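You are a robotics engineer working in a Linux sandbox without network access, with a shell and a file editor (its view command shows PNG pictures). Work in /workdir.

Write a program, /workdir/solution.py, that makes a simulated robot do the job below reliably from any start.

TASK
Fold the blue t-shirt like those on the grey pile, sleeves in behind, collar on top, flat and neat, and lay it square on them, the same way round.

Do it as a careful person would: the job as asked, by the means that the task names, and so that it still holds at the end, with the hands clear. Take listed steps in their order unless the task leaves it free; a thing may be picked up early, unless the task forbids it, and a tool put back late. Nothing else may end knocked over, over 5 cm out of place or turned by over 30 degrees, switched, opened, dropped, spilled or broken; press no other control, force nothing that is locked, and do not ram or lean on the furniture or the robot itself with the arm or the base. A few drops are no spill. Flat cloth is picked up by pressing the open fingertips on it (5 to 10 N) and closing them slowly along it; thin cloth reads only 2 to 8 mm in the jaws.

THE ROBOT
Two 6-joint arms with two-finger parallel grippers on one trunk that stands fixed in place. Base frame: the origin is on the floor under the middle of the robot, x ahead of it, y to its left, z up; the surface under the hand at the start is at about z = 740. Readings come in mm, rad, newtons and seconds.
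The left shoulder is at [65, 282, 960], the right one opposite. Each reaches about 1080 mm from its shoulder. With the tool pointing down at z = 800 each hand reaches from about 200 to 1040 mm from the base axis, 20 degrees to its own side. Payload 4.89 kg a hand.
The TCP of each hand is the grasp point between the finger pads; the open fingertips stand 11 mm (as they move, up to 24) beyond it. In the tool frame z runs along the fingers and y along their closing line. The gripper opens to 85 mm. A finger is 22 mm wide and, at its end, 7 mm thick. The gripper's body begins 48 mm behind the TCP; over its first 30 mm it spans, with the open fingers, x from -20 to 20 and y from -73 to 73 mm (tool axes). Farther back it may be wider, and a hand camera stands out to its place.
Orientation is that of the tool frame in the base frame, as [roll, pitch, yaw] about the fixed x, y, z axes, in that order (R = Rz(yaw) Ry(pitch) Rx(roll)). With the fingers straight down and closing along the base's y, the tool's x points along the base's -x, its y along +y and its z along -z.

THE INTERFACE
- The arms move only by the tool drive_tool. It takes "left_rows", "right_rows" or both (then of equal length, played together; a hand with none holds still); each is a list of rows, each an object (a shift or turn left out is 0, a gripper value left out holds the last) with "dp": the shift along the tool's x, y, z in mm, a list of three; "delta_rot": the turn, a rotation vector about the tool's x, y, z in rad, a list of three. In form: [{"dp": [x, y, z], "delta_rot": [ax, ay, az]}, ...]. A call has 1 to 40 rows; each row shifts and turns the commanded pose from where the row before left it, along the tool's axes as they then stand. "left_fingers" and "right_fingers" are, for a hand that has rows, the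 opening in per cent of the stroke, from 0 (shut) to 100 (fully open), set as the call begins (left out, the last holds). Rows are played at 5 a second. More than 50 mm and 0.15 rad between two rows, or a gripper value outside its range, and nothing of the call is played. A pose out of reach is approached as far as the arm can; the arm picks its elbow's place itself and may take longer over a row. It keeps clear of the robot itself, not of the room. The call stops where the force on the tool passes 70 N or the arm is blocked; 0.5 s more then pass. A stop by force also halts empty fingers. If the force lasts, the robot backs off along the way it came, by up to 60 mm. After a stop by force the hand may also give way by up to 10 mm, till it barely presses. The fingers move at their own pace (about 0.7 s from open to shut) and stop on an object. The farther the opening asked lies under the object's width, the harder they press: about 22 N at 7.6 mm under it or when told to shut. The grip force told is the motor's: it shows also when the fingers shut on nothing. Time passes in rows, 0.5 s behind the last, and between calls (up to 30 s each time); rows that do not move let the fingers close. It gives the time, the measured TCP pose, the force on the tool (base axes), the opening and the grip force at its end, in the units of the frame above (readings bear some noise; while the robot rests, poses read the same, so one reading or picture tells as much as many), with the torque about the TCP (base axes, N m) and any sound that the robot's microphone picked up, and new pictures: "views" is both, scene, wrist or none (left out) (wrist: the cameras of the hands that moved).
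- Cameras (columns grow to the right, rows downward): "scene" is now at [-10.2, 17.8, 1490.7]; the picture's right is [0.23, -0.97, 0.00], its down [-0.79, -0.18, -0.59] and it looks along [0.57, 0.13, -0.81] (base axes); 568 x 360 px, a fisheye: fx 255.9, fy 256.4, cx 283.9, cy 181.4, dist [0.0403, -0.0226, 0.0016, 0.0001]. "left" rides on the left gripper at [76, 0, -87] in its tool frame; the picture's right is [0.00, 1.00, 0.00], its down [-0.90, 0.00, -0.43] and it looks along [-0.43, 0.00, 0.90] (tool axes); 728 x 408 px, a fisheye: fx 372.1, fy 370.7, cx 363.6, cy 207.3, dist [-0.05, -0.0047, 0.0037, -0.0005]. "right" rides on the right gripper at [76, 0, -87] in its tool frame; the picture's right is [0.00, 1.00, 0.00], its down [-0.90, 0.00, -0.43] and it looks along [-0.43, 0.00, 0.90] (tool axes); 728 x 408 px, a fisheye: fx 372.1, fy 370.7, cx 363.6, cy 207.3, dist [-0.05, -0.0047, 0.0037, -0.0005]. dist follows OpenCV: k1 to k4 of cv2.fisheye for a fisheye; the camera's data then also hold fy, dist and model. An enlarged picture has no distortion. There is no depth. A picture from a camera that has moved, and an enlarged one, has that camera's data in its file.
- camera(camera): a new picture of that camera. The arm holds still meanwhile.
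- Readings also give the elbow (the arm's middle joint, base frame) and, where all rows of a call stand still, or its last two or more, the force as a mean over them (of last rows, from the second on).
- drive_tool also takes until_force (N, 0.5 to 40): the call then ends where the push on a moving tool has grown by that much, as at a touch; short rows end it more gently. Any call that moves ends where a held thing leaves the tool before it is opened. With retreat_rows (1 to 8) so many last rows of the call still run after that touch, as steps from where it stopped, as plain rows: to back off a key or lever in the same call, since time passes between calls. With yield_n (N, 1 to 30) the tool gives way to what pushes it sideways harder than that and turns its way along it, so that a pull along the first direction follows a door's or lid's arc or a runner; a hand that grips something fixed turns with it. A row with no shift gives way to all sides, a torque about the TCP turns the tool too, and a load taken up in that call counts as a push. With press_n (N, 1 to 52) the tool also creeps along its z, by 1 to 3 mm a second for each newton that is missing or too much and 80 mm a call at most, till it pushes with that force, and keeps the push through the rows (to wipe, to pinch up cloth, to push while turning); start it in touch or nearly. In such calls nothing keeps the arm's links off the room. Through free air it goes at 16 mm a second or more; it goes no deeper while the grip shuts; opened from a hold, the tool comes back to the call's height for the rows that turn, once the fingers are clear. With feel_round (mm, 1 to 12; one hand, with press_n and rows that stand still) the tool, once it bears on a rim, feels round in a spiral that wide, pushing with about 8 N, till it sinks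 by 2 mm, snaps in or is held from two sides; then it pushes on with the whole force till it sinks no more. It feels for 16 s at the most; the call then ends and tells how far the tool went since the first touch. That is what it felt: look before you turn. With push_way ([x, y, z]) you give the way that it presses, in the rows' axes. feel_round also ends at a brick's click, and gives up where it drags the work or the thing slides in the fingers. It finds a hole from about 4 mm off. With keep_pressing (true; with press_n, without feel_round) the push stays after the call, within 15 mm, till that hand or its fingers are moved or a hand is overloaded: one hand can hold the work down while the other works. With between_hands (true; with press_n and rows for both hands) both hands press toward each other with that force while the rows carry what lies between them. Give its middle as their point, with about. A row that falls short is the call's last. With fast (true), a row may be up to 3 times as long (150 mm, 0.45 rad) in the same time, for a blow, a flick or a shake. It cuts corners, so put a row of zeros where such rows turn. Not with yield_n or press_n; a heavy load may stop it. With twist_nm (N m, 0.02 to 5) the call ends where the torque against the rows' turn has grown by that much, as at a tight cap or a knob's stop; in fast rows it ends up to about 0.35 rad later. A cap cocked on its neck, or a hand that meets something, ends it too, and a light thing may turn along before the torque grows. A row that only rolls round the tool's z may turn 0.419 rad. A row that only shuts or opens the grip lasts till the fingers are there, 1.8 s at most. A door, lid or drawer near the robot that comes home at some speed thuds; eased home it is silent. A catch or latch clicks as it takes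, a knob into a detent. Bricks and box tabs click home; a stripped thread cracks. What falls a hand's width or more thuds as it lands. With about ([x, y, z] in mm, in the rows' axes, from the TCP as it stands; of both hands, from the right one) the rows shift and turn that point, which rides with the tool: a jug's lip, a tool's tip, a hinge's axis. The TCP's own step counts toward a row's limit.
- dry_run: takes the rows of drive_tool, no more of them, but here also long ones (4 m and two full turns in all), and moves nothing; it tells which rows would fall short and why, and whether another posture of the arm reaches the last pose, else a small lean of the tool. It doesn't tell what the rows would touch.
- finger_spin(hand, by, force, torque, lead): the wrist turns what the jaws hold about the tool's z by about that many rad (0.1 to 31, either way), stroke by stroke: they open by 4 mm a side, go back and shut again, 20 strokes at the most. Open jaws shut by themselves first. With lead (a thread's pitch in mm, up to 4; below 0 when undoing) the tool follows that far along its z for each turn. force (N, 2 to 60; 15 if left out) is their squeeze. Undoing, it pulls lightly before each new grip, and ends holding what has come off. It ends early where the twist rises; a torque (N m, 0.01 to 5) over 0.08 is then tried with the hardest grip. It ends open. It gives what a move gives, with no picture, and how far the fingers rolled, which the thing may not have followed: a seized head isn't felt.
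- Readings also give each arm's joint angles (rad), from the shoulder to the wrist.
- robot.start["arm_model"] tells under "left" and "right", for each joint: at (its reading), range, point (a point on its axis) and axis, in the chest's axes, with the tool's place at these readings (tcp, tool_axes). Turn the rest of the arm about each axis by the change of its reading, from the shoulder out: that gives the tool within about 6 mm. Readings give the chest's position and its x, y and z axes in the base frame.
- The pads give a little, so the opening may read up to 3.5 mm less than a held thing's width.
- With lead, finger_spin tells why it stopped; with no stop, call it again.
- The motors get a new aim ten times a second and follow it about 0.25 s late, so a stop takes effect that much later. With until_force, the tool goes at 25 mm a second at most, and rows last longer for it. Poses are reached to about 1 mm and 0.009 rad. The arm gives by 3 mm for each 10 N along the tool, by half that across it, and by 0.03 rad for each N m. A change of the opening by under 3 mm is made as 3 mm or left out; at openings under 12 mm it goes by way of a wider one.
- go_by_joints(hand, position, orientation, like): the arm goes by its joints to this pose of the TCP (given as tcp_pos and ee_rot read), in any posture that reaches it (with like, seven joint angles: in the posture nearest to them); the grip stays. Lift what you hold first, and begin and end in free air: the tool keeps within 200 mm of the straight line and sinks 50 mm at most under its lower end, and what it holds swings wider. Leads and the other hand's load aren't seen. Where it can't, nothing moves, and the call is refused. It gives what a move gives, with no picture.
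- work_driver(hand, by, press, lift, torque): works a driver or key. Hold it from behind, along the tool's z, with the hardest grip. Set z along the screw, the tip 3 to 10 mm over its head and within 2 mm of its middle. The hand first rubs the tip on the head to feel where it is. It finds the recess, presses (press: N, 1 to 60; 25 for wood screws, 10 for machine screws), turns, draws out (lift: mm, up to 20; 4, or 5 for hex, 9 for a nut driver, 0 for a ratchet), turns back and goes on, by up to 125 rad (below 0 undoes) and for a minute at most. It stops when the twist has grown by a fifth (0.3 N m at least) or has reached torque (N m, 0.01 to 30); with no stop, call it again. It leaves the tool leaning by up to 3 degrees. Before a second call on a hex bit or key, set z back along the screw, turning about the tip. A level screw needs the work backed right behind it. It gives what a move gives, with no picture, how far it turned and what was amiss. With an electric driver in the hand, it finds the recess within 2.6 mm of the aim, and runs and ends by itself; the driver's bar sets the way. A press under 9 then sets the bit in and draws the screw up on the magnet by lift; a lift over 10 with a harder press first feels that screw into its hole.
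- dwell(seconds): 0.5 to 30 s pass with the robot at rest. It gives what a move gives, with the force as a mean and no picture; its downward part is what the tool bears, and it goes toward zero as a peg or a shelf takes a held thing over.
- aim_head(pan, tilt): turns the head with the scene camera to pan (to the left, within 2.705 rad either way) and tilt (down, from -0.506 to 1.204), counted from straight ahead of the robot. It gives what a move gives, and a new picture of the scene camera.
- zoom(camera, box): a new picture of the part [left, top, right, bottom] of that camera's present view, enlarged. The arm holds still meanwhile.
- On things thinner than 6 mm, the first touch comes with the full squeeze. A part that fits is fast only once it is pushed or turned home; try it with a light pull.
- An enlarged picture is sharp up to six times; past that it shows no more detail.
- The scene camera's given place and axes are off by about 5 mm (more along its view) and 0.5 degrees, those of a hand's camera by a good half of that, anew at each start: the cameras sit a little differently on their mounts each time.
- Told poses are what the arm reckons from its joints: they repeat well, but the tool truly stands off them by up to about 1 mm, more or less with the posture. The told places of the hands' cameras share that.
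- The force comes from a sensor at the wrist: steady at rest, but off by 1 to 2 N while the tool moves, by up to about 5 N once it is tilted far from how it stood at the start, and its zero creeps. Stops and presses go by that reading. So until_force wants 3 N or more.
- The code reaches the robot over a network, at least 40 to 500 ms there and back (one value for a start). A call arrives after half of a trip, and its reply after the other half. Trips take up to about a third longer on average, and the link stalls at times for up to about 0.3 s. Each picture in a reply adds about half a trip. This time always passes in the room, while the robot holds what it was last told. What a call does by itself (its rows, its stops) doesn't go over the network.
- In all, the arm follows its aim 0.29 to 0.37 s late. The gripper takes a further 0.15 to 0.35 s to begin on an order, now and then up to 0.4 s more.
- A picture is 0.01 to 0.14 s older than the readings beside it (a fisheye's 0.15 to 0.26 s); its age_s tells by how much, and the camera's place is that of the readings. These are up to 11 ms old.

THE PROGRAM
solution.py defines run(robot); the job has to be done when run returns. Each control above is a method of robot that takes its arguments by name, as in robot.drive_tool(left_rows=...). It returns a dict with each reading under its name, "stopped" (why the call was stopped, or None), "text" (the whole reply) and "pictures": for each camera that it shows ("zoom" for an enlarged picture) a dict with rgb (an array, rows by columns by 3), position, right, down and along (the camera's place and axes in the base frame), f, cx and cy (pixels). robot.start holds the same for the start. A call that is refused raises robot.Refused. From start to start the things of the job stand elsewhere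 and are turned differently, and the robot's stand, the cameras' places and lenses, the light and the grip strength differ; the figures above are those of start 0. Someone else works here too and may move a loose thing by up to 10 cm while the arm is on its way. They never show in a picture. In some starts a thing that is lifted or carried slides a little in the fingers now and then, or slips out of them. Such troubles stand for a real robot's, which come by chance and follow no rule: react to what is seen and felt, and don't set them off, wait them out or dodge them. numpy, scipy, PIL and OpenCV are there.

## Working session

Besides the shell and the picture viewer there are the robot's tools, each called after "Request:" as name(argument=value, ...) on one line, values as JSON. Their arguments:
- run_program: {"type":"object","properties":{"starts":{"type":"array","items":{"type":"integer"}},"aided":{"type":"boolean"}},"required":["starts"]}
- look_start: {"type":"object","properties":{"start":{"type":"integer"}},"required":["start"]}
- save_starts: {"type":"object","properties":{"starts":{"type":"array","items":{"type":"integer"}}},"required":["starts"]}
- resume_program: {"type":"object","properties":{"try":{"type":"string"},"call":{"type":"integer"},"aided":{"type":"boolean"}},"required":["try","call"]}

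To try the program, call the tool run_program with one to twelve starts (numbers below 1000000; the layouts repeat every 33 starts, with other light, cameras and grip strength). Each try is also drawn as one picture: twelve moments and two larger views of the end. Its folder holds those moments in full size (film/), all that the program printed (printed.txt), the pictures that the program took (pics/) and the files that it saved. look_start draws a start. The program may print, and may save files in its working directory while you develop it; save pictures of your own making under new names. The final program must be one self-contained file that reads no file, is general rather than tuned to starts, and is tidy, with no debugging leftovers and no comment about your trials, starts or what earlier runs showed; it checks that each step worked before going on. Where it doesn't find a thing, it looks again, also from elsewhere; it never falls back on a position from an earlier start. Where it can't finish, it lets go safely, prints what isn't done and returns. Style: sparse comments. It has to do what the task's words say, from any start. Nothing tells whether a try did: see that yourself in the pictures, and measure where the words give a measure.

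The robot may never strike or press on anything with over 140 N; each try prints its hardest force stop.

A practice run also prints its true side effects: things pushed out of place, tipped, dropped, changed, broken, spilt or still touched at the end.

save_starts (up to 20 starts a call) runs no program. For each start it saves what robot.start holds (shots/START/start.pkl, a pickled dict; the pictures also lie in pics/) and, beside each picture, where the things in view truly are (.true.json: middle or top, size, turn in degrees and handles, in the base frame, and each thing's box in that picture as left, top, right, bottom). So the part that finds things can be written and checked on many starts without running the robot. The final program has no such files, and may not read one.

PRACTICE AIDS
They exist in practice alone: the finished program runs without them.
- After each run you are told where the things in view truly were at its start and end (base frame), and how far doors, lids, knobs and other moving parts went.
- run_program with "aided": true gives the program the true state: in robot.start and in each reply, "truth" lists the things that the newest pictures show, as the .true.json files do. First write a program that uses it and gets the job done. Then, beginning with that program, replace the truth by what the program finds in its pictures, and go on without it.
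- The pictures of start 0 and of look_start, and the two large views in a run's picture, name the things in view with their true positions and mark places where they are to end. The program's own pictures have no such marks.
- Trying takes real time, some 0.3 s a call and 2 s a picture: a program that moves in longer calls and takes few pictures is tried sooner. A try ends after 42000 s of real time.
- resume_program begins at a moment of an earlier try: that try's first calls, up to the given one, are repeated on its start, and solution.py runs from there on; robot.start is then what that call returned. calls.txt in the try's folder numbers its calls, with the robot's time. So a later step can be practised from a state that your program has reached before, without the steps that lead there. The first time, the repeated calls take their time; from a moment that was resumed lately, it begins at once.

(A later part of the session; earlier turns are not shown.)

```bash
cd /workdir/dev && cat job.py
```

```text
class Job(PileHandler):
    def __init__(self, robot):
        super().__init__(robot)
        self.shirt = self.collar = None
        # Where a true corner of the shirt is known to lie, and whether the shirt lies in a line between two.
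        self.corner, self.lined = None, False
        self.sides = 0

    def look(self, scene=None, z=TABLE + 3):
        room = self.room
        room.update(self.park() if scene is None else scene)
        shirt = room.whole(z).blue()
        if shirt is None:
            room.update(room.survey())
            shirt = room.whole(z).blue()
        self.shirt = shirt and room.close(shirt.inside, z).blue()
        if self.shirt is None:
            raise Hopeless("the blue shirt is not to be seen on the table")
        snap(self, 'look')

    def shows_front(self, pattern):
        self.room.close(pattern.at(np.array([0, 0, 200, 200]), np.array([-130, 130, 130, -130])), TABLE, 10)
        score = pattern.neck_seam(self.room.zoom)
        log('   seam', round(score, 2))
        return score > 0.75

    def point(self, tip):
        inward = self.shirt.inward(tip)
        return Spot(tip + self.INSET * inward, heading(across(inward)), np.pi / 2, -inward)

    def line_out(self, corner):
        """Hangs the shirt from a corner, or else from any point, and lays it in a line."""
        shirt = self.shirt
        merit = 40 * np.minimum(shirt.normals @ unit(-shirt.centre) + 0.3, 0) + 70 * shirt.sharpness(shirt.points)
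        if corner is not None:
            merit -= np.linalg.norm(shirt.points - corner, axis=1)
        lines = {h: self.plan_line(h) for h in HANDS}
        for tip in shirt.points[np.argsort(-merit)[12 * self.misses::3]]:
            for hand in sorted((h for h in HANDS if lines[h]), key=lambda h: SIDE[h] * (-150 - tip[1])):
                spots = {hand: self.point(tip)}
                for grip in self.grips(spots, above=8.0):
                    self.pinch(spots, grip, shirt)
                    self.lay_line(hand, lines[hand])
                    self.lined = corner is not None and np.linalg.norm(tip - corner) < 70
                    return
        raise Hopeless("the shirt lies out of reach")

    def lay_line(self, hand, legs):
        """The point that hangs lowest is a true corner, and it ends the line."""
        self.go({hand: self.lifted(hand, self.body.now[hand], 90), "speed": 250}, *legs)
        end = self.body.tip(hand)[:2]
        self.look(self.let_go())
        self.corner = self.shirt.points[np.argmax(np.linalg.norm(self.shirt.points - end, axis=1))]

    def plan_line(self, hand):
        room, length = self.room, 660.0
        xs, ys = np.arange(max(room.near + 150, 440), room.near + 350, 30), room.middle + np.arange(-300, 400, 25)
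        middles = np.stack(np.meshgrid(xs, ys), -1).reshape(-1, 2)
        clearance = room.clearance(middles[:, None] + np.outer(np.linspace(-1, 1, 15), [0, length / 2 + 40])).min(1)
        cost = 0.1 * np.abs(middles - [room.near + 190, room.middle + 60]) @ [1, 0.5] - np.minimum(clearance, 80)
        for middle in middles[np.argsort(cost)][:60]:
            ends = {h: middle + [0, SIDE[h] * length / 2] for h in HANDS}
            if not any(self.grips({h: Spot(xy, 0.0, 0.6) for h, xy in ends.items()})):
                continue
            for first, last in ((ends[hand], ends[other(hand)]), (ends[other(hand)], ends[hand])):
                legs = self.legs({hand: self.body.arms[hand].bearing(middle)}, ({hand: first}, 720, 0, {"speed": 550}),
                                 ({hand: first}, 720, 0, {"rows": 2}), ({hand: last + 0.12 * (first - last)}, 60, 0, {"speed": 450}),
                                 ({hand: last}, 10, 0, {"speed": 300}))
                if legs and all(self.apart({hand: leg[hand], other(hand): self.aside(other(hand))}, 35) for leg in legs):
                    return legs
        return None

    def placements(self, holds, marks, aim):
        """Places on the table for two hands, the best first.

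        Holds and marks lie ahead and to the left of a common middle, which should be near x = aim. A mark also
        has the clearance that it needs and may name the hand that has to reach it, from no farther than its last number.
        """
        room = self.room
        middles = np.stack(np.meshgrid(np.arange(aim - 180, aim + 181, 15), room.middle + np.arange(-350, 450, 10)), -1).reshape(-1, 2)
        found = []
        for angle in np.arange(-3, 4) * 0.06:
            cost = 0.15 * np.abs(middles[:, 0] - aim) + 90 * abs(angle)
            margin = np.full(len(middles), 40.0)
            for ahead, left, need, hand, reach in marks:
                xy = middles + spun([ahead, left], angle)
                spare = room.clearance(xy) - need
                margin = np.minimum(margin, spare)
                cost += 1.5 * np.maximum(-spare, 0) + 2 * np.maximum(xy[:, 0] - room.far + (95 if hand else 20), 0)
                cost += 2 * np.maximum(room.near + need + 15 - xy[:, 0], 0)
                if hand:
                    r = np.linalg.norm(xy - self.body.arms[hand].base[:2], axis=1)
                    cost += 0.4 * np.maximum(r - reach + 70, 0)
                    cost += 2 * (np.maximum(r - reach, 0) + np.maximum(self.NEAREST + 25 - r, 0) + np.maximum(room.right + 150 - xy[:, 1], 0))
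            cost -= 0.4 * margin
            found += [(cost[k], {h: middles[k] + spun(holds[h], angle) for h in HANDS}) for k in np.argsort(cost)[2 * np.arange(16)**2]]
        return sorted(found, key=lambda each: each[0])

    def lay_out(self, spots, places, hang, going=1, span=None, longest=None):
        """Hangs the shirt from two spots and lays it down going away from the robot (1) or toward it (-1).

        With longest, the hands first draw the cloth taut. Returns whether there was a way to do it.
        """
        b = self.body

        def plan(low, held, span, widths):
            yaws = {h: low[h][3] - heading(held["left"] - held["right"]) for h in HANDS}
            for cost, ends in places(span):
                along, middle = unit(ends["left"] - ends["right"]), (ends["left"] + ends["right"]) / 2
                pair = lambda back, width: {h: middle + going * back * across(along) + SIDE[h] * width / 2 * along for h in HANDS}
                twist = heading(along)
                down = self.legs(yaws, (pair(90, span), 55, twist, {"speed": 400}), (pair(0, span), 8, twist, {"speed": 200}))
                for back in np.arange(min(hang + 70, middle[0] - 250 if going > 0 else 999), hang - 170, -30) if down else ():
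                    up = self.legs(yaws, (pair(back, widths[-1]), hang + 30, twist, {"speed": 500}))
                    if up:
                        up.insert(0, dict(up[0], **{h: up[0][h] + [*(SIDE[h] * (widths[0] - widths[-1]) / 2 * along), 0, 0, 0, 0] for h in HANDS}))
                    if up and self.free(up + down, up[0]):
                        log('   lay', going, round(cost), *ends.values(), 'back', round(back), 'lean', *[np.hypot(*l[h][4:]).round(1) for l in up + down for h in HANDS])
                        return up, down
            return None

        def first_plan(low, held):
            apart = np.linalg.norm(held["left"] - held["right"])
            return plan(low, held, span, (min(apart, span) - 20, longest)) if longest else plan(low, held, apart + V['taut1'], (apart + V['taut1'],))

        for grip in islice(self.grips(spots, above=8.0 if longest else 5.0), 3):
            planned = first_plan(grip[1], {h: s.xy for h, s in spots.items()})
            if planned:
                break
        else:
            return False
        held = self.pinch(spots, grip, self.shirt)
        low = dict(b.now)
        up, down = first_plan(low, held) or planned
        self.go(dict({h: self.lifted(h, low[h], 80) for h in HANDS}, speed=250), up[0])
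        if longest:
            self.go(dict(up[1], speed=60), until_force=V['stretch'])
            span = np.linalg.norm(b.tip("left") - b.tip("right")) - 10
            log('   span', round(span))
            planned = plan(low, held, span, (span,))
            if planned is None:
                raise Again("no room to lay the shirt")
            up, down = planned
        self.go(up[0], {"rows": 1}, *down)
        self.look(self.let_go())
        return True

    def by_ends(self):
        """Spreads a shirt that lies in a line from its two ends."""
        def places(span):
            holds = {h: (0, SIDE[h] * span / 2) for h in HANDS}
            marks = [(*holds[h], 50, h, self.LEANING - 25) for h in HANDS]
            marks += [(-back, a, 20, None, 0) for back, wide in ((0, 150), (220, 250), (425, 130)) for a in (-wide, wide)]
            return self.placements(holds, marks, np.clip(self.room.near + 490, 780, min(1020, self.room.far - 100)))

        ends = sorted(self.shirt.ends(), key=lambda xy: -xy[1])
        if ends[0][1] - ends[1][1] < 450 or not self.lay_out(dict(zip(HANDS, map(self.point, ends))), places, 490, 1, 770, 860):
            return False
        ends = self.shirt.ends()
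        self.corner = ends[np.argmax(self.shirt.sharpness(ends))]
        return True

    def by_side(self, pattern, side, shoulder, hem, flip, open_side):
        """Lays the shirt across the table from two spots on one side; what lies beyond them ends under it unless it flips."""
        holds = spun(np.array([shoulder.xy, hem.xy]) - pattern.origin, -pattern.angle) * [1, side]
        if hem.outward is not None:
            holds[1] = LENGTH - 22, 212
        order = HANDS if shoulder.xy[1] > hem.xy[1] else HANDS[::-1]
        for top, bottom in (order, order[::-1])[:1 + (abs(pattern.down[1]) < 0.5)]:
            going = side * SIDE[top] * (-1 if flip else 1)

            def places(span):
                middle = holds.mean(0)
                spot = lambda down, aside: (going * (aside - middle[1]), SIDE[bottom] * (down - middle[0]) * span / np.linalg.norm(holds[1] - holds[0]))
                marks = [(*spot(*xy), 32, h, self.LEANING) for h, xy in zip((top, bottom), holds)]
                marks += [(*spot(d, a), 32, h, self.UPRIGHT + 40) for h, d in ((top, 55), (bottom, 672)) for a in open_side]
                marks += [(*spot(d, a), 3, None, 0) for d, a in ((0, 75), (0, -75), (LENGTH, 143), (LENGTH, -220), *product((200, 450, LENGTH), (-100, 60)))]
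                centre = max(self.room.near + (300 if going > 0 else 230), 540)
                return self.placements({top: spot(*holds[0]), bottom: spot(*holds[1])}, marks, centre + going * middle[1])

            stretch = {} if hem.outward is None else {"span": np.linalg.norm(holds[1] - holds[0]), "longest": 680}
            log('   side', side, 'flip', flip, 'top', top, 'going', going, holds.round().tolist())
            if self.lay_out({top: shoulder, bottom: hem}, places, holds[0, 1] + 370, going, **stretch):
                return True
        return False

    def lay_again(self, pattern, flip):
        """Takes the better side by its shoulder and its hem corner, which lets the other side fall open."""
        for side in sorted((1, -1), key=lambda s: -pattern.share(aside=(75 * s, 400 * s))):
            corner = pattern.at(LENGTH, 245 * side)
            tip = self.shirt.tip(corner, unit(corner - pattern.at(400, 0)), 170)
            for aside in (185, 150, 230, 105) if tip is not None else ():
                if pattern.share((0, 150), (side * (aside - 35), side * (aside + 35))) > 0.8:
                    xy = pattern.at(np.interp(aside, HALF[3:7, 1], HALF[3:7, 0]), side * aside)
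                    xy = xy - pattern.down * (np.nan_to_num(self.shirt.edge(xy, -pattern.down)) - 24)
                    hem = self.point(tip)
                    line = heading(across(hem.xy - xy))
                    if self.by_side(pattern, side, Spot(xy, line, 1.1), hem._replace(line=line), flip, (-143, -215)):
                        return True
        return False

    def fold_line(self, pattern, asides):
        """The spots on a lengthwise fold line next to the shoulder and to the hem."""
        spots = []
        for down, aside, out, inset in ((33, asides[0], -1, 22), (LENGTH, asides[1], 1, V['hem'])):
            xy = pattern.at(down, aside)
            insets = np.arange(inset, 110, 8)
            line = xy + np.outer(np.nan_to_num(self.shirt.edge(xy, out * pattern.down)) - insets, out * pattern.down)
            room = np.minimum(*(self.room.clearance(line + s * across(pattern.down)) for s in (-36, 36)))
            spots.append(Spot(line[np.argmax(room > 26)], pattern.angle + np.pi / 2))
        return spots

    def fold_first(self, pattern):
        """Lifts the shirt by the fold line of a side that lies open and lays it with that side under it."""
        for side in sorted((1, -1), key=lambda s: -pattern.at(345, 200 * s)[0]):
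            spots = self.fold_line(pattern, side * (STRIP / 2 + V['take']))
            if pattern.lies_open(side) and self.by_side(pattern, side, *spots, False, (-STRIP[0] / 2,)):
                return True
        return False

    def tuck(self, spots, toward, rise, above, shifts=(0,), opening=42.0):
        """Folds under: pinches the fold line at both ends, lifts it till the flap hangs and brings it back."""
        lead = V['lead']

        def plan(low, held, shift):
            taut = {h: xy + V['taut'] * unit(xy - held[other(h)]) for h, xy in held.items()}
            by = lambda d: {h: xy + d * toward for h, xy in taut.items()}
            legs = self.legs({h: low[h][3] for h in HANDS}, (by(20), 30, 0, {"speed": 150}), (by(rise + 10 - shift), rise, 0, {"speed": 300}),
                             (by(rise + 10 - shift), rise, 0, {"rows": 2}), (by(rise - 20 - lead - shift), rise - 25, 0, {"speed": 200}),
                             (by(45 - lead - shift), 45, 0, {"speed": V['down']}), (by(V['end'] - shift), above + 3, 0, {"speed": 110}))
            return legs if legs and self.free(legs, low) else None

        order = HANDS if spots[0].xy[1] > spots[1].xy[1] else HANDS[::-1]
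        for shift, hands in product(shifts, (order, order[::-1])):
            both = dict(zip(hands, spots))
            for grip in islice(self.grips(both, opening=opening, above=above), 6):
                legs = plan(grip[1], {h: s.xy for h, s in both.items()}, shift)
                if legs:
                    log('   tuck', *[s.xy for s in spots], hands, shift)
                    held = self.pinch(both, grip, self.shirt, opening)
                    legs = plan(self.body.now, held, shift) or legs
                    self.go(*legs[:3], views="scene")
                    self.go(*legs[3:])
                    return self.let_go()
        return None

    def fold_error(self, pattern, side):
        """By how much that side is too wide at the shoulder and at the hem, and how far it is from straight."""
        # Seen from the head, a raised fold seems farther off than it is.
        widths = pattern.widths(side) + 2 - 6 * side * across(pattern.down)[0]
        ends = np.array([widths[:2].mean(), widths[-2:].mean()])
        return ends - STRIP / 2, np.abs(widths - np.linspace(*ends, len(widths))).max()

    def folded_side(self, pattern):
        """The side that lies folded under along its line while the other lies open."""
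        for side in (1, -1):
            log('   widths', side, pattern.widths(side).round().astype(int), pattern.lies_open(side))
        for side in (1, -1):
            error, bend = self.fold_error(pattern, side)
            if np.all(np.abs(error) < [17, 24]) and bend < 30 and pattern.lies_open(-side, 24):
                return side
        return None

    def fold_second(self, pattern, first):
        asides = -first * (STRIP / 2 - 0.7 * self.fold_error(pattern, first)[0])
        scene = self.tuck(self.fold_line(pattern, asides), first * across(pattern.down), V['rise'], 5.0, opening=V['open'])
        if scene is None:
            return False
        self.look(scene, TABLE + 6)
        pattern = Pattern(self.shirt, self.room.near, pattern)
        snap(self, 'fit', pattern)
        self.folded_side(pattern)
        self.collar = -pattern.down
        return True

    def cross_line(self, folded, down, hands, ratio):
        """Spots for both hands that far from the collar end, that part of the width apart."""
        middle, out = folded.at(0, folded.length / 2 - down), across(folded.collar)
        probe = middle + (down > folded.length - 60) * 25 * folded.collar
        left, right = (folded.width / 2 + np.nan_to_num(folded.shape.edge(probe + s * folded.width / 2 * out, s * out)) for s in (1, -1))
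        return {hand: Spot(middle + (left - right + side * ratio * (left + right)) / 2 * out, heading(folded.collar))
                for hand, side in zip(hands, (1, -1))}

    def plan_carry(self, low, held, collar, hang, place, top, peel):
        """Legs that let the shirt hang from both hands and lay it at the place, the collar first."""
        twist = heading(place.collar) - heading(collar)
        middle = (held["left"] + held["right"]) / 2
        arms = {h: xy - middle + V['taut3' if top else 'taut2'] * unit(xy - middle) for h, xy in held.items()}
        pair = lambda xy, angle: {h: xy + spun(arms[h], angle) for h in HANDS}
        first, last, high = middle + peel * collar, place.at(0, V['extra3' if top else 'extra']), hang + 85
        ways = [(pair(middle, 0), self.room.ground(middle) - TABLE + 35, 0, {"speed": 120}), (pair(first, 0), hang + 15, 0, {"speed": 250}),
                (pair(first, 0), high, 0, {"speed": 200})]
        ways += [(pair(first + t * (last - first), t * twist), high, t * twist, {"rows": 2}) for t in (1 - np.cos(np.arange(1, 9) * np.pi / 8)) / 2]
        ways += [(pair(last, twist), top + hang + 40, twist, {"rows": 4}), (pair(last, twist), top + hang + 5, twist, {"speed": 150})]
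        ways += [(pair(place.at(0, d - hang), twist), top + h, twist, {"speed": v}) for d, h, v in ((45, 50, V['down2']), (0, 14, 100))]
        legs = self.legs({h: low[h][3] for h in HANDS}, *ways, rolls={h: low[h][4:] @ way(low[h][3]) for h in HANDS})
        return legs if legs and self.free(legs, low) else None

    def choose_carry(self, lines, collar, hang, opening, places, top, length, count=40):
        """The first place that can be reached from one of the lines, with its spots, grip, peel and legs."""
        choices = [(spots, list(islice(self.grips(spots, opening=opening, above=12.0), count))) for spots in lines]
        for place in places:
            for spots, grips in choices:
                crossed = (spots["left"].xy - spots["right"].xy) @ across(collar) < 0 and place.collar @ collar < 0.5
                for grip, peel in product(() if crossed else grips, V['peel']):
                    plan = partial(self.plan_carry, collar=collar, hang=hang, place=place.moved(length / 2 * place.collar), top=top, peel=peel)
                    legs = plan(grip[1], {h: s.xy for h, s in spots.items()})
                    if legs:
                        return place, spots, grip, plan, legs
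        return None

    def carry(self, folded, down, ratio, opening, places, top, length):
        """Takes the shirt by a line across it and lays it on the first place in reach, its part beyond the line under it."""
        lines = [self.cross_line(folded, down, hands, ratio) for hands in (HANDS, HANDS[::-1])]
        choice = self.choose_carry(lines, folded.collar, down - opening / 2 + 3, opening, places, top, length)
        if choice is None:
            log('   OUT OF REACH')
            return False
        place, spots, grip, plan, legs = choice
        log('   carry', *[s.xy.round() for s in spots.values()], place.centre.round(), place.collar, plan.keywords['peel'], *[legs[k][h][4:].round(1) for k in (0, 11, -1) for h in HANDS])
        self.go(self.PARKED)
        held = self.pinch(spots, grip, folded.shape, opening)
        log('   held', *[self.body.read(h, "gripper_width") for h in HANDS])
        if min(self.body.read(h, "gripper_width") for h in HANDS) < V['thin'] and self.misses < 2:
            raise Again("only the top layer is held")
        legs = plan(self.body.now, held) or legs
        self.go(*legs[:12], views="scene")
        self.go(*legs[12:])
        self.collar = place.collar
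        self.look(self.let_go(), TABLE + top + 12)
        return True

    def free_places(self):
        """Places on the table from which the folded shirt can be carried onto the pile, those like the pile's first."""
        room = self.room
        centres = np.stack(np.meshgrid(room.near + np.arange(110, 480, 20), np.arange(-300, 460, 20)), -1).reshape(-1, 2)
        goals = [goal for thrift in (0.15, 0.42) for goal in [self.within_reach(thrift=thrift)] if goal]
        if not goals:
            raise Hopeless("the pile cannot be brought within reach")
        for to, goal in product((way(0), way(-np.pi / 2), way(np.pi / 2)), goals):
            rim = np.stack([Place(centres, to).at(a, b) for a in (-140, 0, 140) for b in (-215, -90, 90, 190)], 1)
            spare = np.minimum(room.plan.read(room.from_other, rim) + 10, room.plan.read(self.swept(goal), rim) - 15).min(1)
            spare = np.minimum(spare, rim[..., 0].min(1) - room.near + 20 * abs(to[1]))
            cost = self.strain(centres, to, 860) + 4 * np.maximum(15 - spare, 0) - 0.5 * np.minimum(spare, 50)
            for k in np.argsort(cost)[np.arange(7)**2]:
                place = Place(centres[k], to)
                line = {h: Spot(place.at(72 * SIDE[h], -175), heading(to)) for h in HANDS}
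                if spare[k] > -15 and self.choose_carry([line], to, 330, V['open3'], [goal], PILE_TOP - TABLE, FOLDED, 6):
                    yield place

    def strip(self):
        """The shirt with both sides folded under, if it lies so."""
        strip = Folded(self.shirt, self.collar)
        fault = strip.fault((STRIP[0] - 15, STRIP[1] + 26), (LENGTH - 30, LENGTH + 30))
        return None if fault else strip

    def packet(self, z, slack=0):
        """The shirt folded across as well, as a hand camera sees it, and what is wrong with it."""
        plan = self.overhead(Place(self.shirt.centre, self.collar), z)
        shirt = plan and plan.blue()
        packet = Folded(shirt or self.shirt, self.collar)
        top(self, packet)
        limits = np.array([-24 - slack, 22 + slack])
        return packet, packet.fault(WIDTH + limits, FOLDED + limits)

    def fold_across(self, strip):
        return self.carry(strip, V['length'], V['r1'], V['open2'], self.free_places(), 0.0, FOLDED)

    def stack(self, packet, on_pile):
        """Lays the folded shirt on the pile or, where the hands cannot manage that, at a better place on the table."""
        room = self.room
        take = packet, packet.length - V['tab'], V['r2'], V['open3']
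        if not on_pile:
            self.check_pile()
            goal = self.within_reach(packet.shape)
            if goal:
                self.slide(goal.centre)
            room.update(self.park())
        return (self.carry(*take, [room.pile], PILE_TOP - TABLE, packet.length)
                or self.carry(*take, self.free_places(), 0.0, packet.length))

    def off_pile(self, packet):
        """How far the folded shirt's edges are from the pile's, at most."""
        shift = self.uncovered(packet.shape.plan)
        log('   uncovered', shift.round())
        if np.linalg.norm(shift) > 12:
            self.room.pile = self.room.pile.moved(shift)
        aside, along = self.room.pile.own(packet.shape.points)
        edges = np.array([aside.max(), -aside.min(), along.max(), -along.min()]) - np.repeat([WIDTH, FOLDED], 2) / 2
        log('PLACED', 'edges', edges.round(), 'ang', round(np.degrees(wrap(heading(packet.collar) - heading(self.room.pile.collar))), 1))
        return np.abs(edges).max()

    def spread(self):
        """One step toward a shirt that lies front up with both sides folded under; returns whether that was the last."""
        shirt, pattern = self.shirt, Pattern(self.shirt, self.room.near)
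        corner, lined = self.corner, self.lined
        self.corner, self.lined = None, False
        snap(self, 'fit', pattern)
        log('   merit', round(pattern.quality, 2), 'area', round(shirt.area / 1000))
        if pattern.quality > 0.28 and shirt.area > 140e3 and self.sides < 7 and self.misses < 3:
            self.sides += 1
            front, first = self.shows_front(pattern), self.folded_side(pattern)
            if front and first and abs(pattern.down[1]) > 0.9 and self.fold_second(pattern, first):
                return True
            if (front and self.fold_first(pattern)) or self.lay_again(pattern, not front):
                return False
        self.sides = 0
        try:
            if not (lined and self.misses < 2 and self.by_ends()):
                self.line_out(corner)
        except Again:
            if not self.lifted_off():
                self.corner, self.lined = corner, lined
            raise
        return False

    def lifted_off(self):
        return [h for h in self.holding if self.body.now[h][2] > TABLE + 150]

    def on_pile(self):
        return np.mean(self.room.plan.read(self.room.from_pile, self.shirt.inside[::20]) < 0) > 0.3

    def fold(self):
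        """Goes by what the shirt looks like after each step, and spreads it anew where a fold went wrong.

        Returns what is left undone, if anything.
        """
        stage, lays = "heap", 0
        for left in range(V['steps'], 0, -1):
            try:
                if self.misses:
                    self.recover()
                if stage == "heap":
                    self.make_room(self.on_pile())
                    self.look()
                    stage, lays = "loose", 0
                elif stage == "loose":
                    stage = "strip" if self.spread() else "loose"
                elif stage == "strip":
                    strip = self.misses < 5 and self.strip()
                    stage = "folded" if strip and self.fold_across(strip) else "loose"
                elif stage == "folded":
                    on_pile = self.on_pile()
                    packet, fault = self.packet(PILE_TOP + 8 if on_pile else TABLE + 8)
                    off = on_pile and self.off_pile(packet) > 21
                    if on_pile and (not (fault or off) or left < V['redo']):
                        self.overlay = packet.centre - self.room.pile.centre
                        stage, flaw = "stacked", fault or off and "it does not lie square on the pile"
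                    elif (fault and left >= V['redo']) or lays > 2 or self.misses > 4 or not self.stack(packet, on_pile):
                        log('REDO', fault)
                        stage = "heap"
                    else:
                        lays += 1
                else:
                    self.slide(self.home.centre, laden=True)
                    self.look(z=PILE_TOP + 12)
                    packet, fault = self.packet(PILE_TOP + 8, slack=8)
                    log('   uncovered', self.uncovered(packet.shape.plan).round())
                    if np.linalg.norm(self.uncovered(packet.shape.plan)) > 30:
                        fault = "it has slid on the pile"
                    if not fault or left < V['redo']:
                        return flaw or fault
                    stage = "heap"
                self.misses = 0
            except Again as trouble:
                log('AGAIN', trouble)
                self.misses += 1
        return "it could not be folded and laid on the pile"

    def recover(self):
        """Puts down what the hands still hold and looks again."""
        b = self.body
        hands = [h for h in self.lifted_off() if b.read(h, "gripper_width") >= 0.7]
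        lines = {h: legs for h in hands for legs in [self.plan_line(h)] if legs}
        if lines:
            hand = min(lines, key=lambda h: np.linalg.norm(lines[h][0][h][:2] - b.now[h][:2]))
            idle, self.holding = other(hand), {hand}
            b.play(b.paths([{idle: b.now[idle], "rows": 3}, {idle: self.aside(idle)}]), **{idle + "_fingers": 50})
            self.lay_line(hand, lines[hand])
            return
        if hands:
            b.play(b.paths([{h: np.r_[b.now[h][:2], TABLE + 140, b.now[h][3:]] for h in hands}]), until_force=15)
        self.holding = {h for h in HANDS if h in hands or b.now[h][2] < TABLE + 150}
        self.look(self.let_go(60.0) if self.holding else None)

    def begin(self):
        self.body.play(self.body.paths([self.PARKED]))
        self.look(self.room.survey())
        self.find_pile()

    def tidy_up(self):
        """Empties the hands, returns the pile and parks the hands; returns whether the pile is in its place."""
        placed = True
        for attempt in range(3 if self.home else 0):
            try:
                if self.holding or attempt:
                    self.recover()
                placed = self.slide(self.home.centre, self.on_pile())
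                break
            except (Again, Hopeless):
                placed = False
        self.park()
        return placed
```

```bash
cd /workdir/dev && cat core.py body.py room.py
```

```text
from collections import namedtuple
from functools import partial
from itertools import islice, product

import cv2
import numpy as np
from scipy import ndimage, spatial
from scipy.spatial.transform import Rotation

HANDS = ("left", "right")
SIDE = {"left": 1.0, "right": -1.0}
UP = np.array([0.0, 0.0, 1.0])
TABLE, PILE_TOP, TUB_TOP = 740.0, 779.0, 815.0
WIDTH, FOLDED = 286.0, 372.0
# The sides open a little whenever the shirt hangs, so they are folded narrower: to this, at the shoulders and at the hem.
STRIP = np.array([258.0, 268.0])


def unit(v):
    v = np.asarray(v, float)
    return v / max(np.linalg.norm(v), 1e-9)


def heading(v):
    return float(np.arctan2(v[1], v[0]))


def way(angle):
    return np.array([np.cos(angle), np.sin(angle)])


def across(v):
    return np.array([-v[1], v[0]])


def spun(points, angle):
    return np.asarray(points) @ np.array([way(angle), across(way(angle))])


def wrap(angle):
    return (angle + np.pi) % (2 * np.pi) - np.pi


def at(xy, z):
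    return np.array([xy[0], xy[1], z], float)


def turn_between(a, b):
    return Rotation.from_matrix(a.T @ b).as_rotvec()


def other(hand):
    return "right" if hand == "left" else "left"


def dot(a, b):
    return np.sum(a * b, axis=-1)


def frame(v):
    """The tool's axes in one pose or many: fingers down, closing across the yaw, then leant along the lean vector."""
    lean = Rotation.from_rotvec(v[..., [5, 4, 3]] * [1, -1, 0])
    return (lean * Rotation.from_rotvec(v[..., 3:4] * UP)).as_matrix() * [-1, 1, -1]


class Arm:
    """Closed-form kinematics of one arm, elbow up."""

    UPPER, FORE, OFFSET, WRIST, HAND = 425.0, 392.2, 134.0, 100.0, 242.0

    def __init__(self, hand, start):
        model = start["arm_model"][hand]
        self.side = SIDE[hand]
        self.base = np.array(model["point"][0]) + np.array(start["chest position"])
        self.range = np.array(model["range"])[[0, 1, 3, 4, 5, 6]] + [0.08, -0.08]
        # Folded any tighter, the arm meets its own base.
        self.range[1, 0], self.range[2, 1] = -0.75, 2.68

    def bearing(self, p):
        x, y = (np.asarray(p)[..., :2] - self.base[:2]).T
        return np.arctan2(y, x) + self.side * np.arcsin(np.minimum(1.0, self.OFFSET / np.hypot(x, y)))

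    def solve(self, p, R):
        """Joint angles and the stretch that is left (mm, below 0 out of reach)."""
        x, z = R[..., 0], R[..., 2]
        wrist = p - self.HAND * z
        psi = self.bearing(wrist)
        e = np.stack([np.cos(psi), np.sin(psi), 0 * psi], -1)
        n = e[..., [1, 0, 2]] * [-1, 1, 0]
        a = np.cross(z, n)
        a /= np.linalg.norm(a, axis=-1, keepdims=True) + 1e-9
        v = wrist - self.WRIST * a - self.base
        r, h = dot(v, e), v[..., 2]
        span = np.hypot(r, h)
        elbow = np.arccos(np.clip((span**2 - self.UPPER**2 - self.FORE**2) / (2 * self.UPPER * self.FORE), -1, 1))
        shoulder = np.arctan2(r, h) - np.arctan2(self.FORE * np.sin(elbow), self.UPPER + self.FORE * np.cos(elbow))
        pitch = shoulder + elbow - np.arctan2(-a[..., 2], dot(a, e))
        swing = np.arccos(np.clip(-self.side * dot(z, n), -1, 1))
        roll = self.side * np.arctan2(dot(np.cross(a, x), z), -dot(a, x))
        return np.stack([-self.side * psi, shoulder, elbow, pitch, swing, roll], -1), self.UPPER + self.FORE - span

    def reaches(self, p, R, spare=12.0):
        q, stretch = self.solve(p, R)
        inside = np.all((q > self.range[:, 0]) & (q < self.range[:, 1]), axis=-1)
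        return inside & (stretch > spare) & (np.abs(np.sin(q[..., 4])) > 0.25)

    def balls(self, p, R):
        """Centres and radii of balls that cover the arm; the last one covers the fingers."""
        q, _ = self.solve(p, R)
        psi = -self.side * q[0]
        e, inward = at(way(psi), 0), -self.side * at(way(psi + np.pi / 2), 0)
        elbow = self.base + self.UPPER * (np.sin(q[1]) * e + np.cos(q[1]) * UP)
        wrist = p - self.HAND * R[:, 2]
        a = unit(np.cross(R[:, 2], -self.side * inward))
        knuckle = wrist - self.WRIST * a
        fore = knuckle - self.OFFSET * inward
        links = [(self.base, self.base + 160 * inward, 70), (self.base + 138 * inward, elbow + 138 * inward, 48),
                 (elbow - 10 * inward, elbow + 160 * inward, 66),
                 (elbow, fore, 44), (fore - 20 * inward, knuckle, 46), (knuckle - 25 * a, wrist, 46),
                 (wrist - 25 * R[:, 2], p - 125 * R[:, 2], 46), (p + R @ [0, -15, -105], p + R @ [0, 15, -105], 42),
                 (p + R @ [0, -52, -66], p + R @ [0, 52, -66], 22),
                 (p + R @ [76, -8, -105], p + R @ [76, 8, -105], 32), (p + R @ [0, -36, -36], p + R @ [0, 36, -36], 19)]
        steps = [np.linspace(a, b, 2 + int(np.linalg.norm(b - a) / 45)) for a, b, _ in links]
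        return np.vstack([*steps, p]), np.repeat([r for _, _, r in links] + [34], [len(s) for s in steps] + [1])


def pose(p, yaw, lean=(0.0, 0.0)):
    """A hand's pose as x, y, z, yaw and the lean vector, which blend linearly along a path."""
    lean = np.asarray(lean, float)
    return np.concatenate([np.broadcast_to([*p, yaw], (*lean.shape[:-1], 4)), lean], -1)


def tip_length(opening):
    """How far the fingertips stand beyond the TCP."""
    return 57.0 * np.cos(np.arcsin(opening / 114.0 - 0.1045)) - 32.7


def tipped(tip, yaw, lean=(0.0, 0.0), opening=5.0):
    """The pose that has the fingertips at tip."""
    v = pose(tip, yaw, lean)
    v[..., :3] -= tip_length(opening) * frame(v)[..., 2]
    return v


def raised(poses, by):
    return {h: v + [0, 0, by, 0, 0, 0] for h, v in poses.items()}


def between(a, b):
    """The gap between two arms' balls; the robot keeps a wider berth round its upper arms."""
    first, second = (radii + 40 * (radii > 47) for radii in (a[1], b[1]))
    return float(np.min(spatial.distance.cdist(a[0], b[0]) - first[:, None] - second))


class Body:
    def __init__(self, robot):
        self.robot = robot
        self.state = robot.start
        self.arms = {h: Arm(h, robot.start) for h in HANDS}
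        self.now = {h: self.measured(h, 0.0) for h in HANDS}

    def read(self, hand, name):
        return np.array(self.state[f"{hand}_{name}"], float)

    def measured(self, hand, near_yaw):
        R = Rotation.from_euler("xyz", self.read(hand, "ee_rot")).as_matrix()
        lean = np.arccos(np.clip(-R[2, 2], -1, 1)) * unit(R[:2, 2])
        yaw = turn_between(R, frame(pose(np.zeros(3), 0.0, lean)))[2]
        return pose(self.read(hand, "tcp_pos"), near_yaw + wrap(yaw - near_yaw), lean)

    def reaches(self, hand, v, spare=12.0):
        return self.arms[hand].reaches(v[..., :3], frame(v), spare)

    def balls(self, hand, v):
        return self.arms[hand].balls(v[:3], frame(v))

    def gap(self, poses):
        return between(*(self.balls(h, poses[h]) for h in HANDS))

    def tip(self, hand):
        return self.now[hand][:3] + tip_length(5.0) * frame(self.now[hand])[:, 2]

    def rows(self, hand, path):
        p = self.read(hand, "tcp_pos")
        R = Rotation.from_euler("xyz", self.read(hand, "ee_rot")).as_matrix()
        rows = []
        for v in path:
            R1 = frame(v)
            rows.append({"dp": (R.T @ (v[:3] - p)).tolist(), "delta_rot": turn_between(R, R1).tolist()})
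            p, R = v[:3], R1
        return rows

    def play(self, paths, **options):
        """Runs one pose a row; returns whether the hands got to the last."""
        count = len(next(iter(paths.values())))
        for first in range(0, count, 40):
            rows = {h + "_rows": self.rows(h, path[first:first + 40]) for h, path in paths.items()}
            fast = any(np.linalg.norm(r["dp"]) > 49 or np.linalg.norm(r["delta_rot"]) > 0.148
                       for each in rows.values() for r in each)
            extra = dict(options, fast=True) if fast else dict(options)
            if first + 40 < count:
                extra.pop("views", None)
            self.state = self.robot.drive_tool(**rows, **extra)
            short = False
            for h, path in paths.items():
                aim = path[min(first + 40, count) - 1]
                seen = self.measured(h, min(path, key=lambda v: np.linalg.norm(v[:3] - self.read(h, "tcp_pos")))[3])
                off = np.linalg.norm(seen[:3] - aim[:3])
                self.now[h] = aim.copy() if off < 3 else seen
                short |= off > 14 and "press_n" not in options
            if self.state["stopped"] or short:
                return False
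        return True

    def paths(self, legs, start=None):
        """Each leg maps hands to poses and may set its own speed (mm/s) or number of rows."""
        hands = [h for h in HANDS if any(h in leg for leg in legs)]
        last = {h: (start or self.now)[h] for h in hands}
        paths = {h: [] for h in hands}
        for leg in legs:
            step = leg.get("speed", 600) / 5
            goal = {h: np.asarray(leg.get(h, last[h]), float) for h in hands}
            count = leg.get("rows", 1)
            for h in hands:
                d = goal[h] - last[h]
                swing = (abs(d[3]) + np.hypot(d[4], d[5])) / np.clip(step / 300, 0.13, 0.4)
                count = max(count, int(np.ceil(max(np.linalg.norm(d[:3]) / step, swing))))
            for h in hands:
                paths[h] += [last[h] + (goal[h] - last[h]) * (i + 1) / count for i in range(count)]
            last = goal
        return paths


    """A step did not go as planned, and a new look has to decide what comes next."""


class Hopeless(Exception):
    """The job cannot be finished."""


class Room:
    """What the head camera tells about the table and the things on it."""

    def __init__(self, robot, body):
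        self.robot, self.body = robot, body
        self.error = np.zeros(2)
        self.near = self.far = self.right = self.pile = self.plan = None
        self.other = False

    def picture(self, reply, camera="scene"):
        picture = reply["pictures"][camera]
        return dict(picture, position=np.asarray(picture["position"], float) + at(self.error, 0))

    def hidden(self):
        return tuple(map(np.concatenate, zip(*(self.body.balls(h, self.body.now[h]) for h in HANDS))))

    def survey(self):
        """Finds the blue shirt, turns the head to it and finds the table's edges."""
        pan = self.robot.start["head pan, tilt"][0]
        for pan in (pan, 0.0, -0.6, 0.6):
            scene = self.picture(self.robot.aim_head(pan=float(pan), tilt=0.87))
            shirt = Plan(scene, (150, -1300), (1350, 1300), TABLE, 4.0, self.hidden()).blue()
            if shirt is None:
                continue
            pan = heading(shirt.centre + [100, -30])
            scene = self.picture(self.robot.aim_head(pan=float(pan), tilt=0.87))
            plan = Plan(scene, shirt.centre - [520, 600], shirt.centre + [600, 600], TABLE, 4.0, self.hidden())
            near, far = table_edges(plan, shirt.centre)
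            if self.near is None and near is not None and far is not None and far - near > 450:
                self.near, self.far, self.middle = near, far, float(shirt.centre[1])
                plan = Plan(scene, (near, self.middle - 1150), (far + 30, self.middle + 300), TABLE, 4.0, self.hidden())
                self.right = table_end(plan, self.middle - 550) or self.middle - 720
            if self.near is not None:
                return scene
        raise Hopeless("the blue shirt or the table was not found")

    def whole(self, z):
        return Plan(self.scene, (self.near, self.middle - 950), (self.far + 30, self.middle + 950), z, 4.0, self.hidden())

    def close(self, points, z, margin=70):
        """An enlarged plan of the place that the points cover."""
        low, high = points.min(0) - margin, points.max(0) + margin
        ring = points[cv2.convexHull(points.astype(np.float32), returnPoints=False)[:, 0]]
        ring = (ring[:, None] + margin * way(np.arange(8) * np.pi / 4).T).reshape(-1, 2)
        u, v, _ = project(self.scene, np.c_[ring, np.full(len(ring), z)])
        rows, columns = self.scene["rgb"].shape[:2]
        box = [max(0, u.min()), max(0, v.min()), min(columns - 1, u.max()), min(rows - 1, v.max())]
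        self.zoom = self.picture(self.robot.zoom(camera="scene", box=[int(c) for c in box]), "zoom")
        return Plan(self.zoom, (max(low[0], self.near), low[1]), high, z, 2.0, self.hidden())

    def update(self, scene):
        self.scene = scene
        plan = self.plan = self.whole(PILE_TOP - 17)
        self.grey = plan.grey()
        pile = np.zeros(plan.seen.shape, bool) if self.grey is None else self.grey.mask
        self.from_pile = plan.distance(pile if self.pile is None else pile | plan.filled(self.pile.corners()))
        high = self.whole(TUB_TOP - 5)
        cloth = cv2.dilate((high.tint < -0.13).astype(np.uint8) & (high.light < -0.4), disc(7)) > 0
        other = (ndimage.uniform_filter(high.tint, 3) < -0.036) & ~cloth & (high.xy[..., 0] < self.far - 125)
        other = (other | (self.other & (cloth | ~high.seen))) & (self.from_pile > 12)
        self.other = cv2.morphologyEx(other.astype(np.uint8), cv2.MORPH_OPEN, disc(7)) > 0
        # The wall shows through behind the tub, so its far part is taken as continued.
        self.from_other = plan.distance(ndimage.maximum_filter1d(self.other, 21, axis=0, origin=10)) - 10

    def clearance(self, xy):
        return np.minimum(self.plan.read(self.from_pile, xy), self.plan.read(self.from_other, xy))

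    def ground(self, xy):
        return PILE_TOP if self.plan.read(self.from_pile, xy) < 0 else TABLE

    def off_walls(self, centres, radii, margin=8.0):
        if self.right is None:
            return True
        x, y = centres[:, 0], centres[:, 1]
        return not np.any((x + radii > self.far - margin) | ((y - radii < self.right + margin) & (x > 250)))

    def clear(self, centres, radii, pile=True):
        """Whether an arm's balls keep off the walls and, but for the fingers, off the table and what stands on it."""
        under = np.r_[centres[:-1, 2] - radii[:-1], np.inf]
        if not self.off_walls(centres, radii, 18.0) or under.min() < TABLE + 2:
            return False
        for layer, top in ((self.from_other, TUB_TOP + 4), (self.from_pile, PILE_TOP + 4))[:1 + pile]:
            low = under < top
            if low.any() and np.any(self.plan.read(layer, centres[low, :2]) < radii[low]):
                return False
        return True
```

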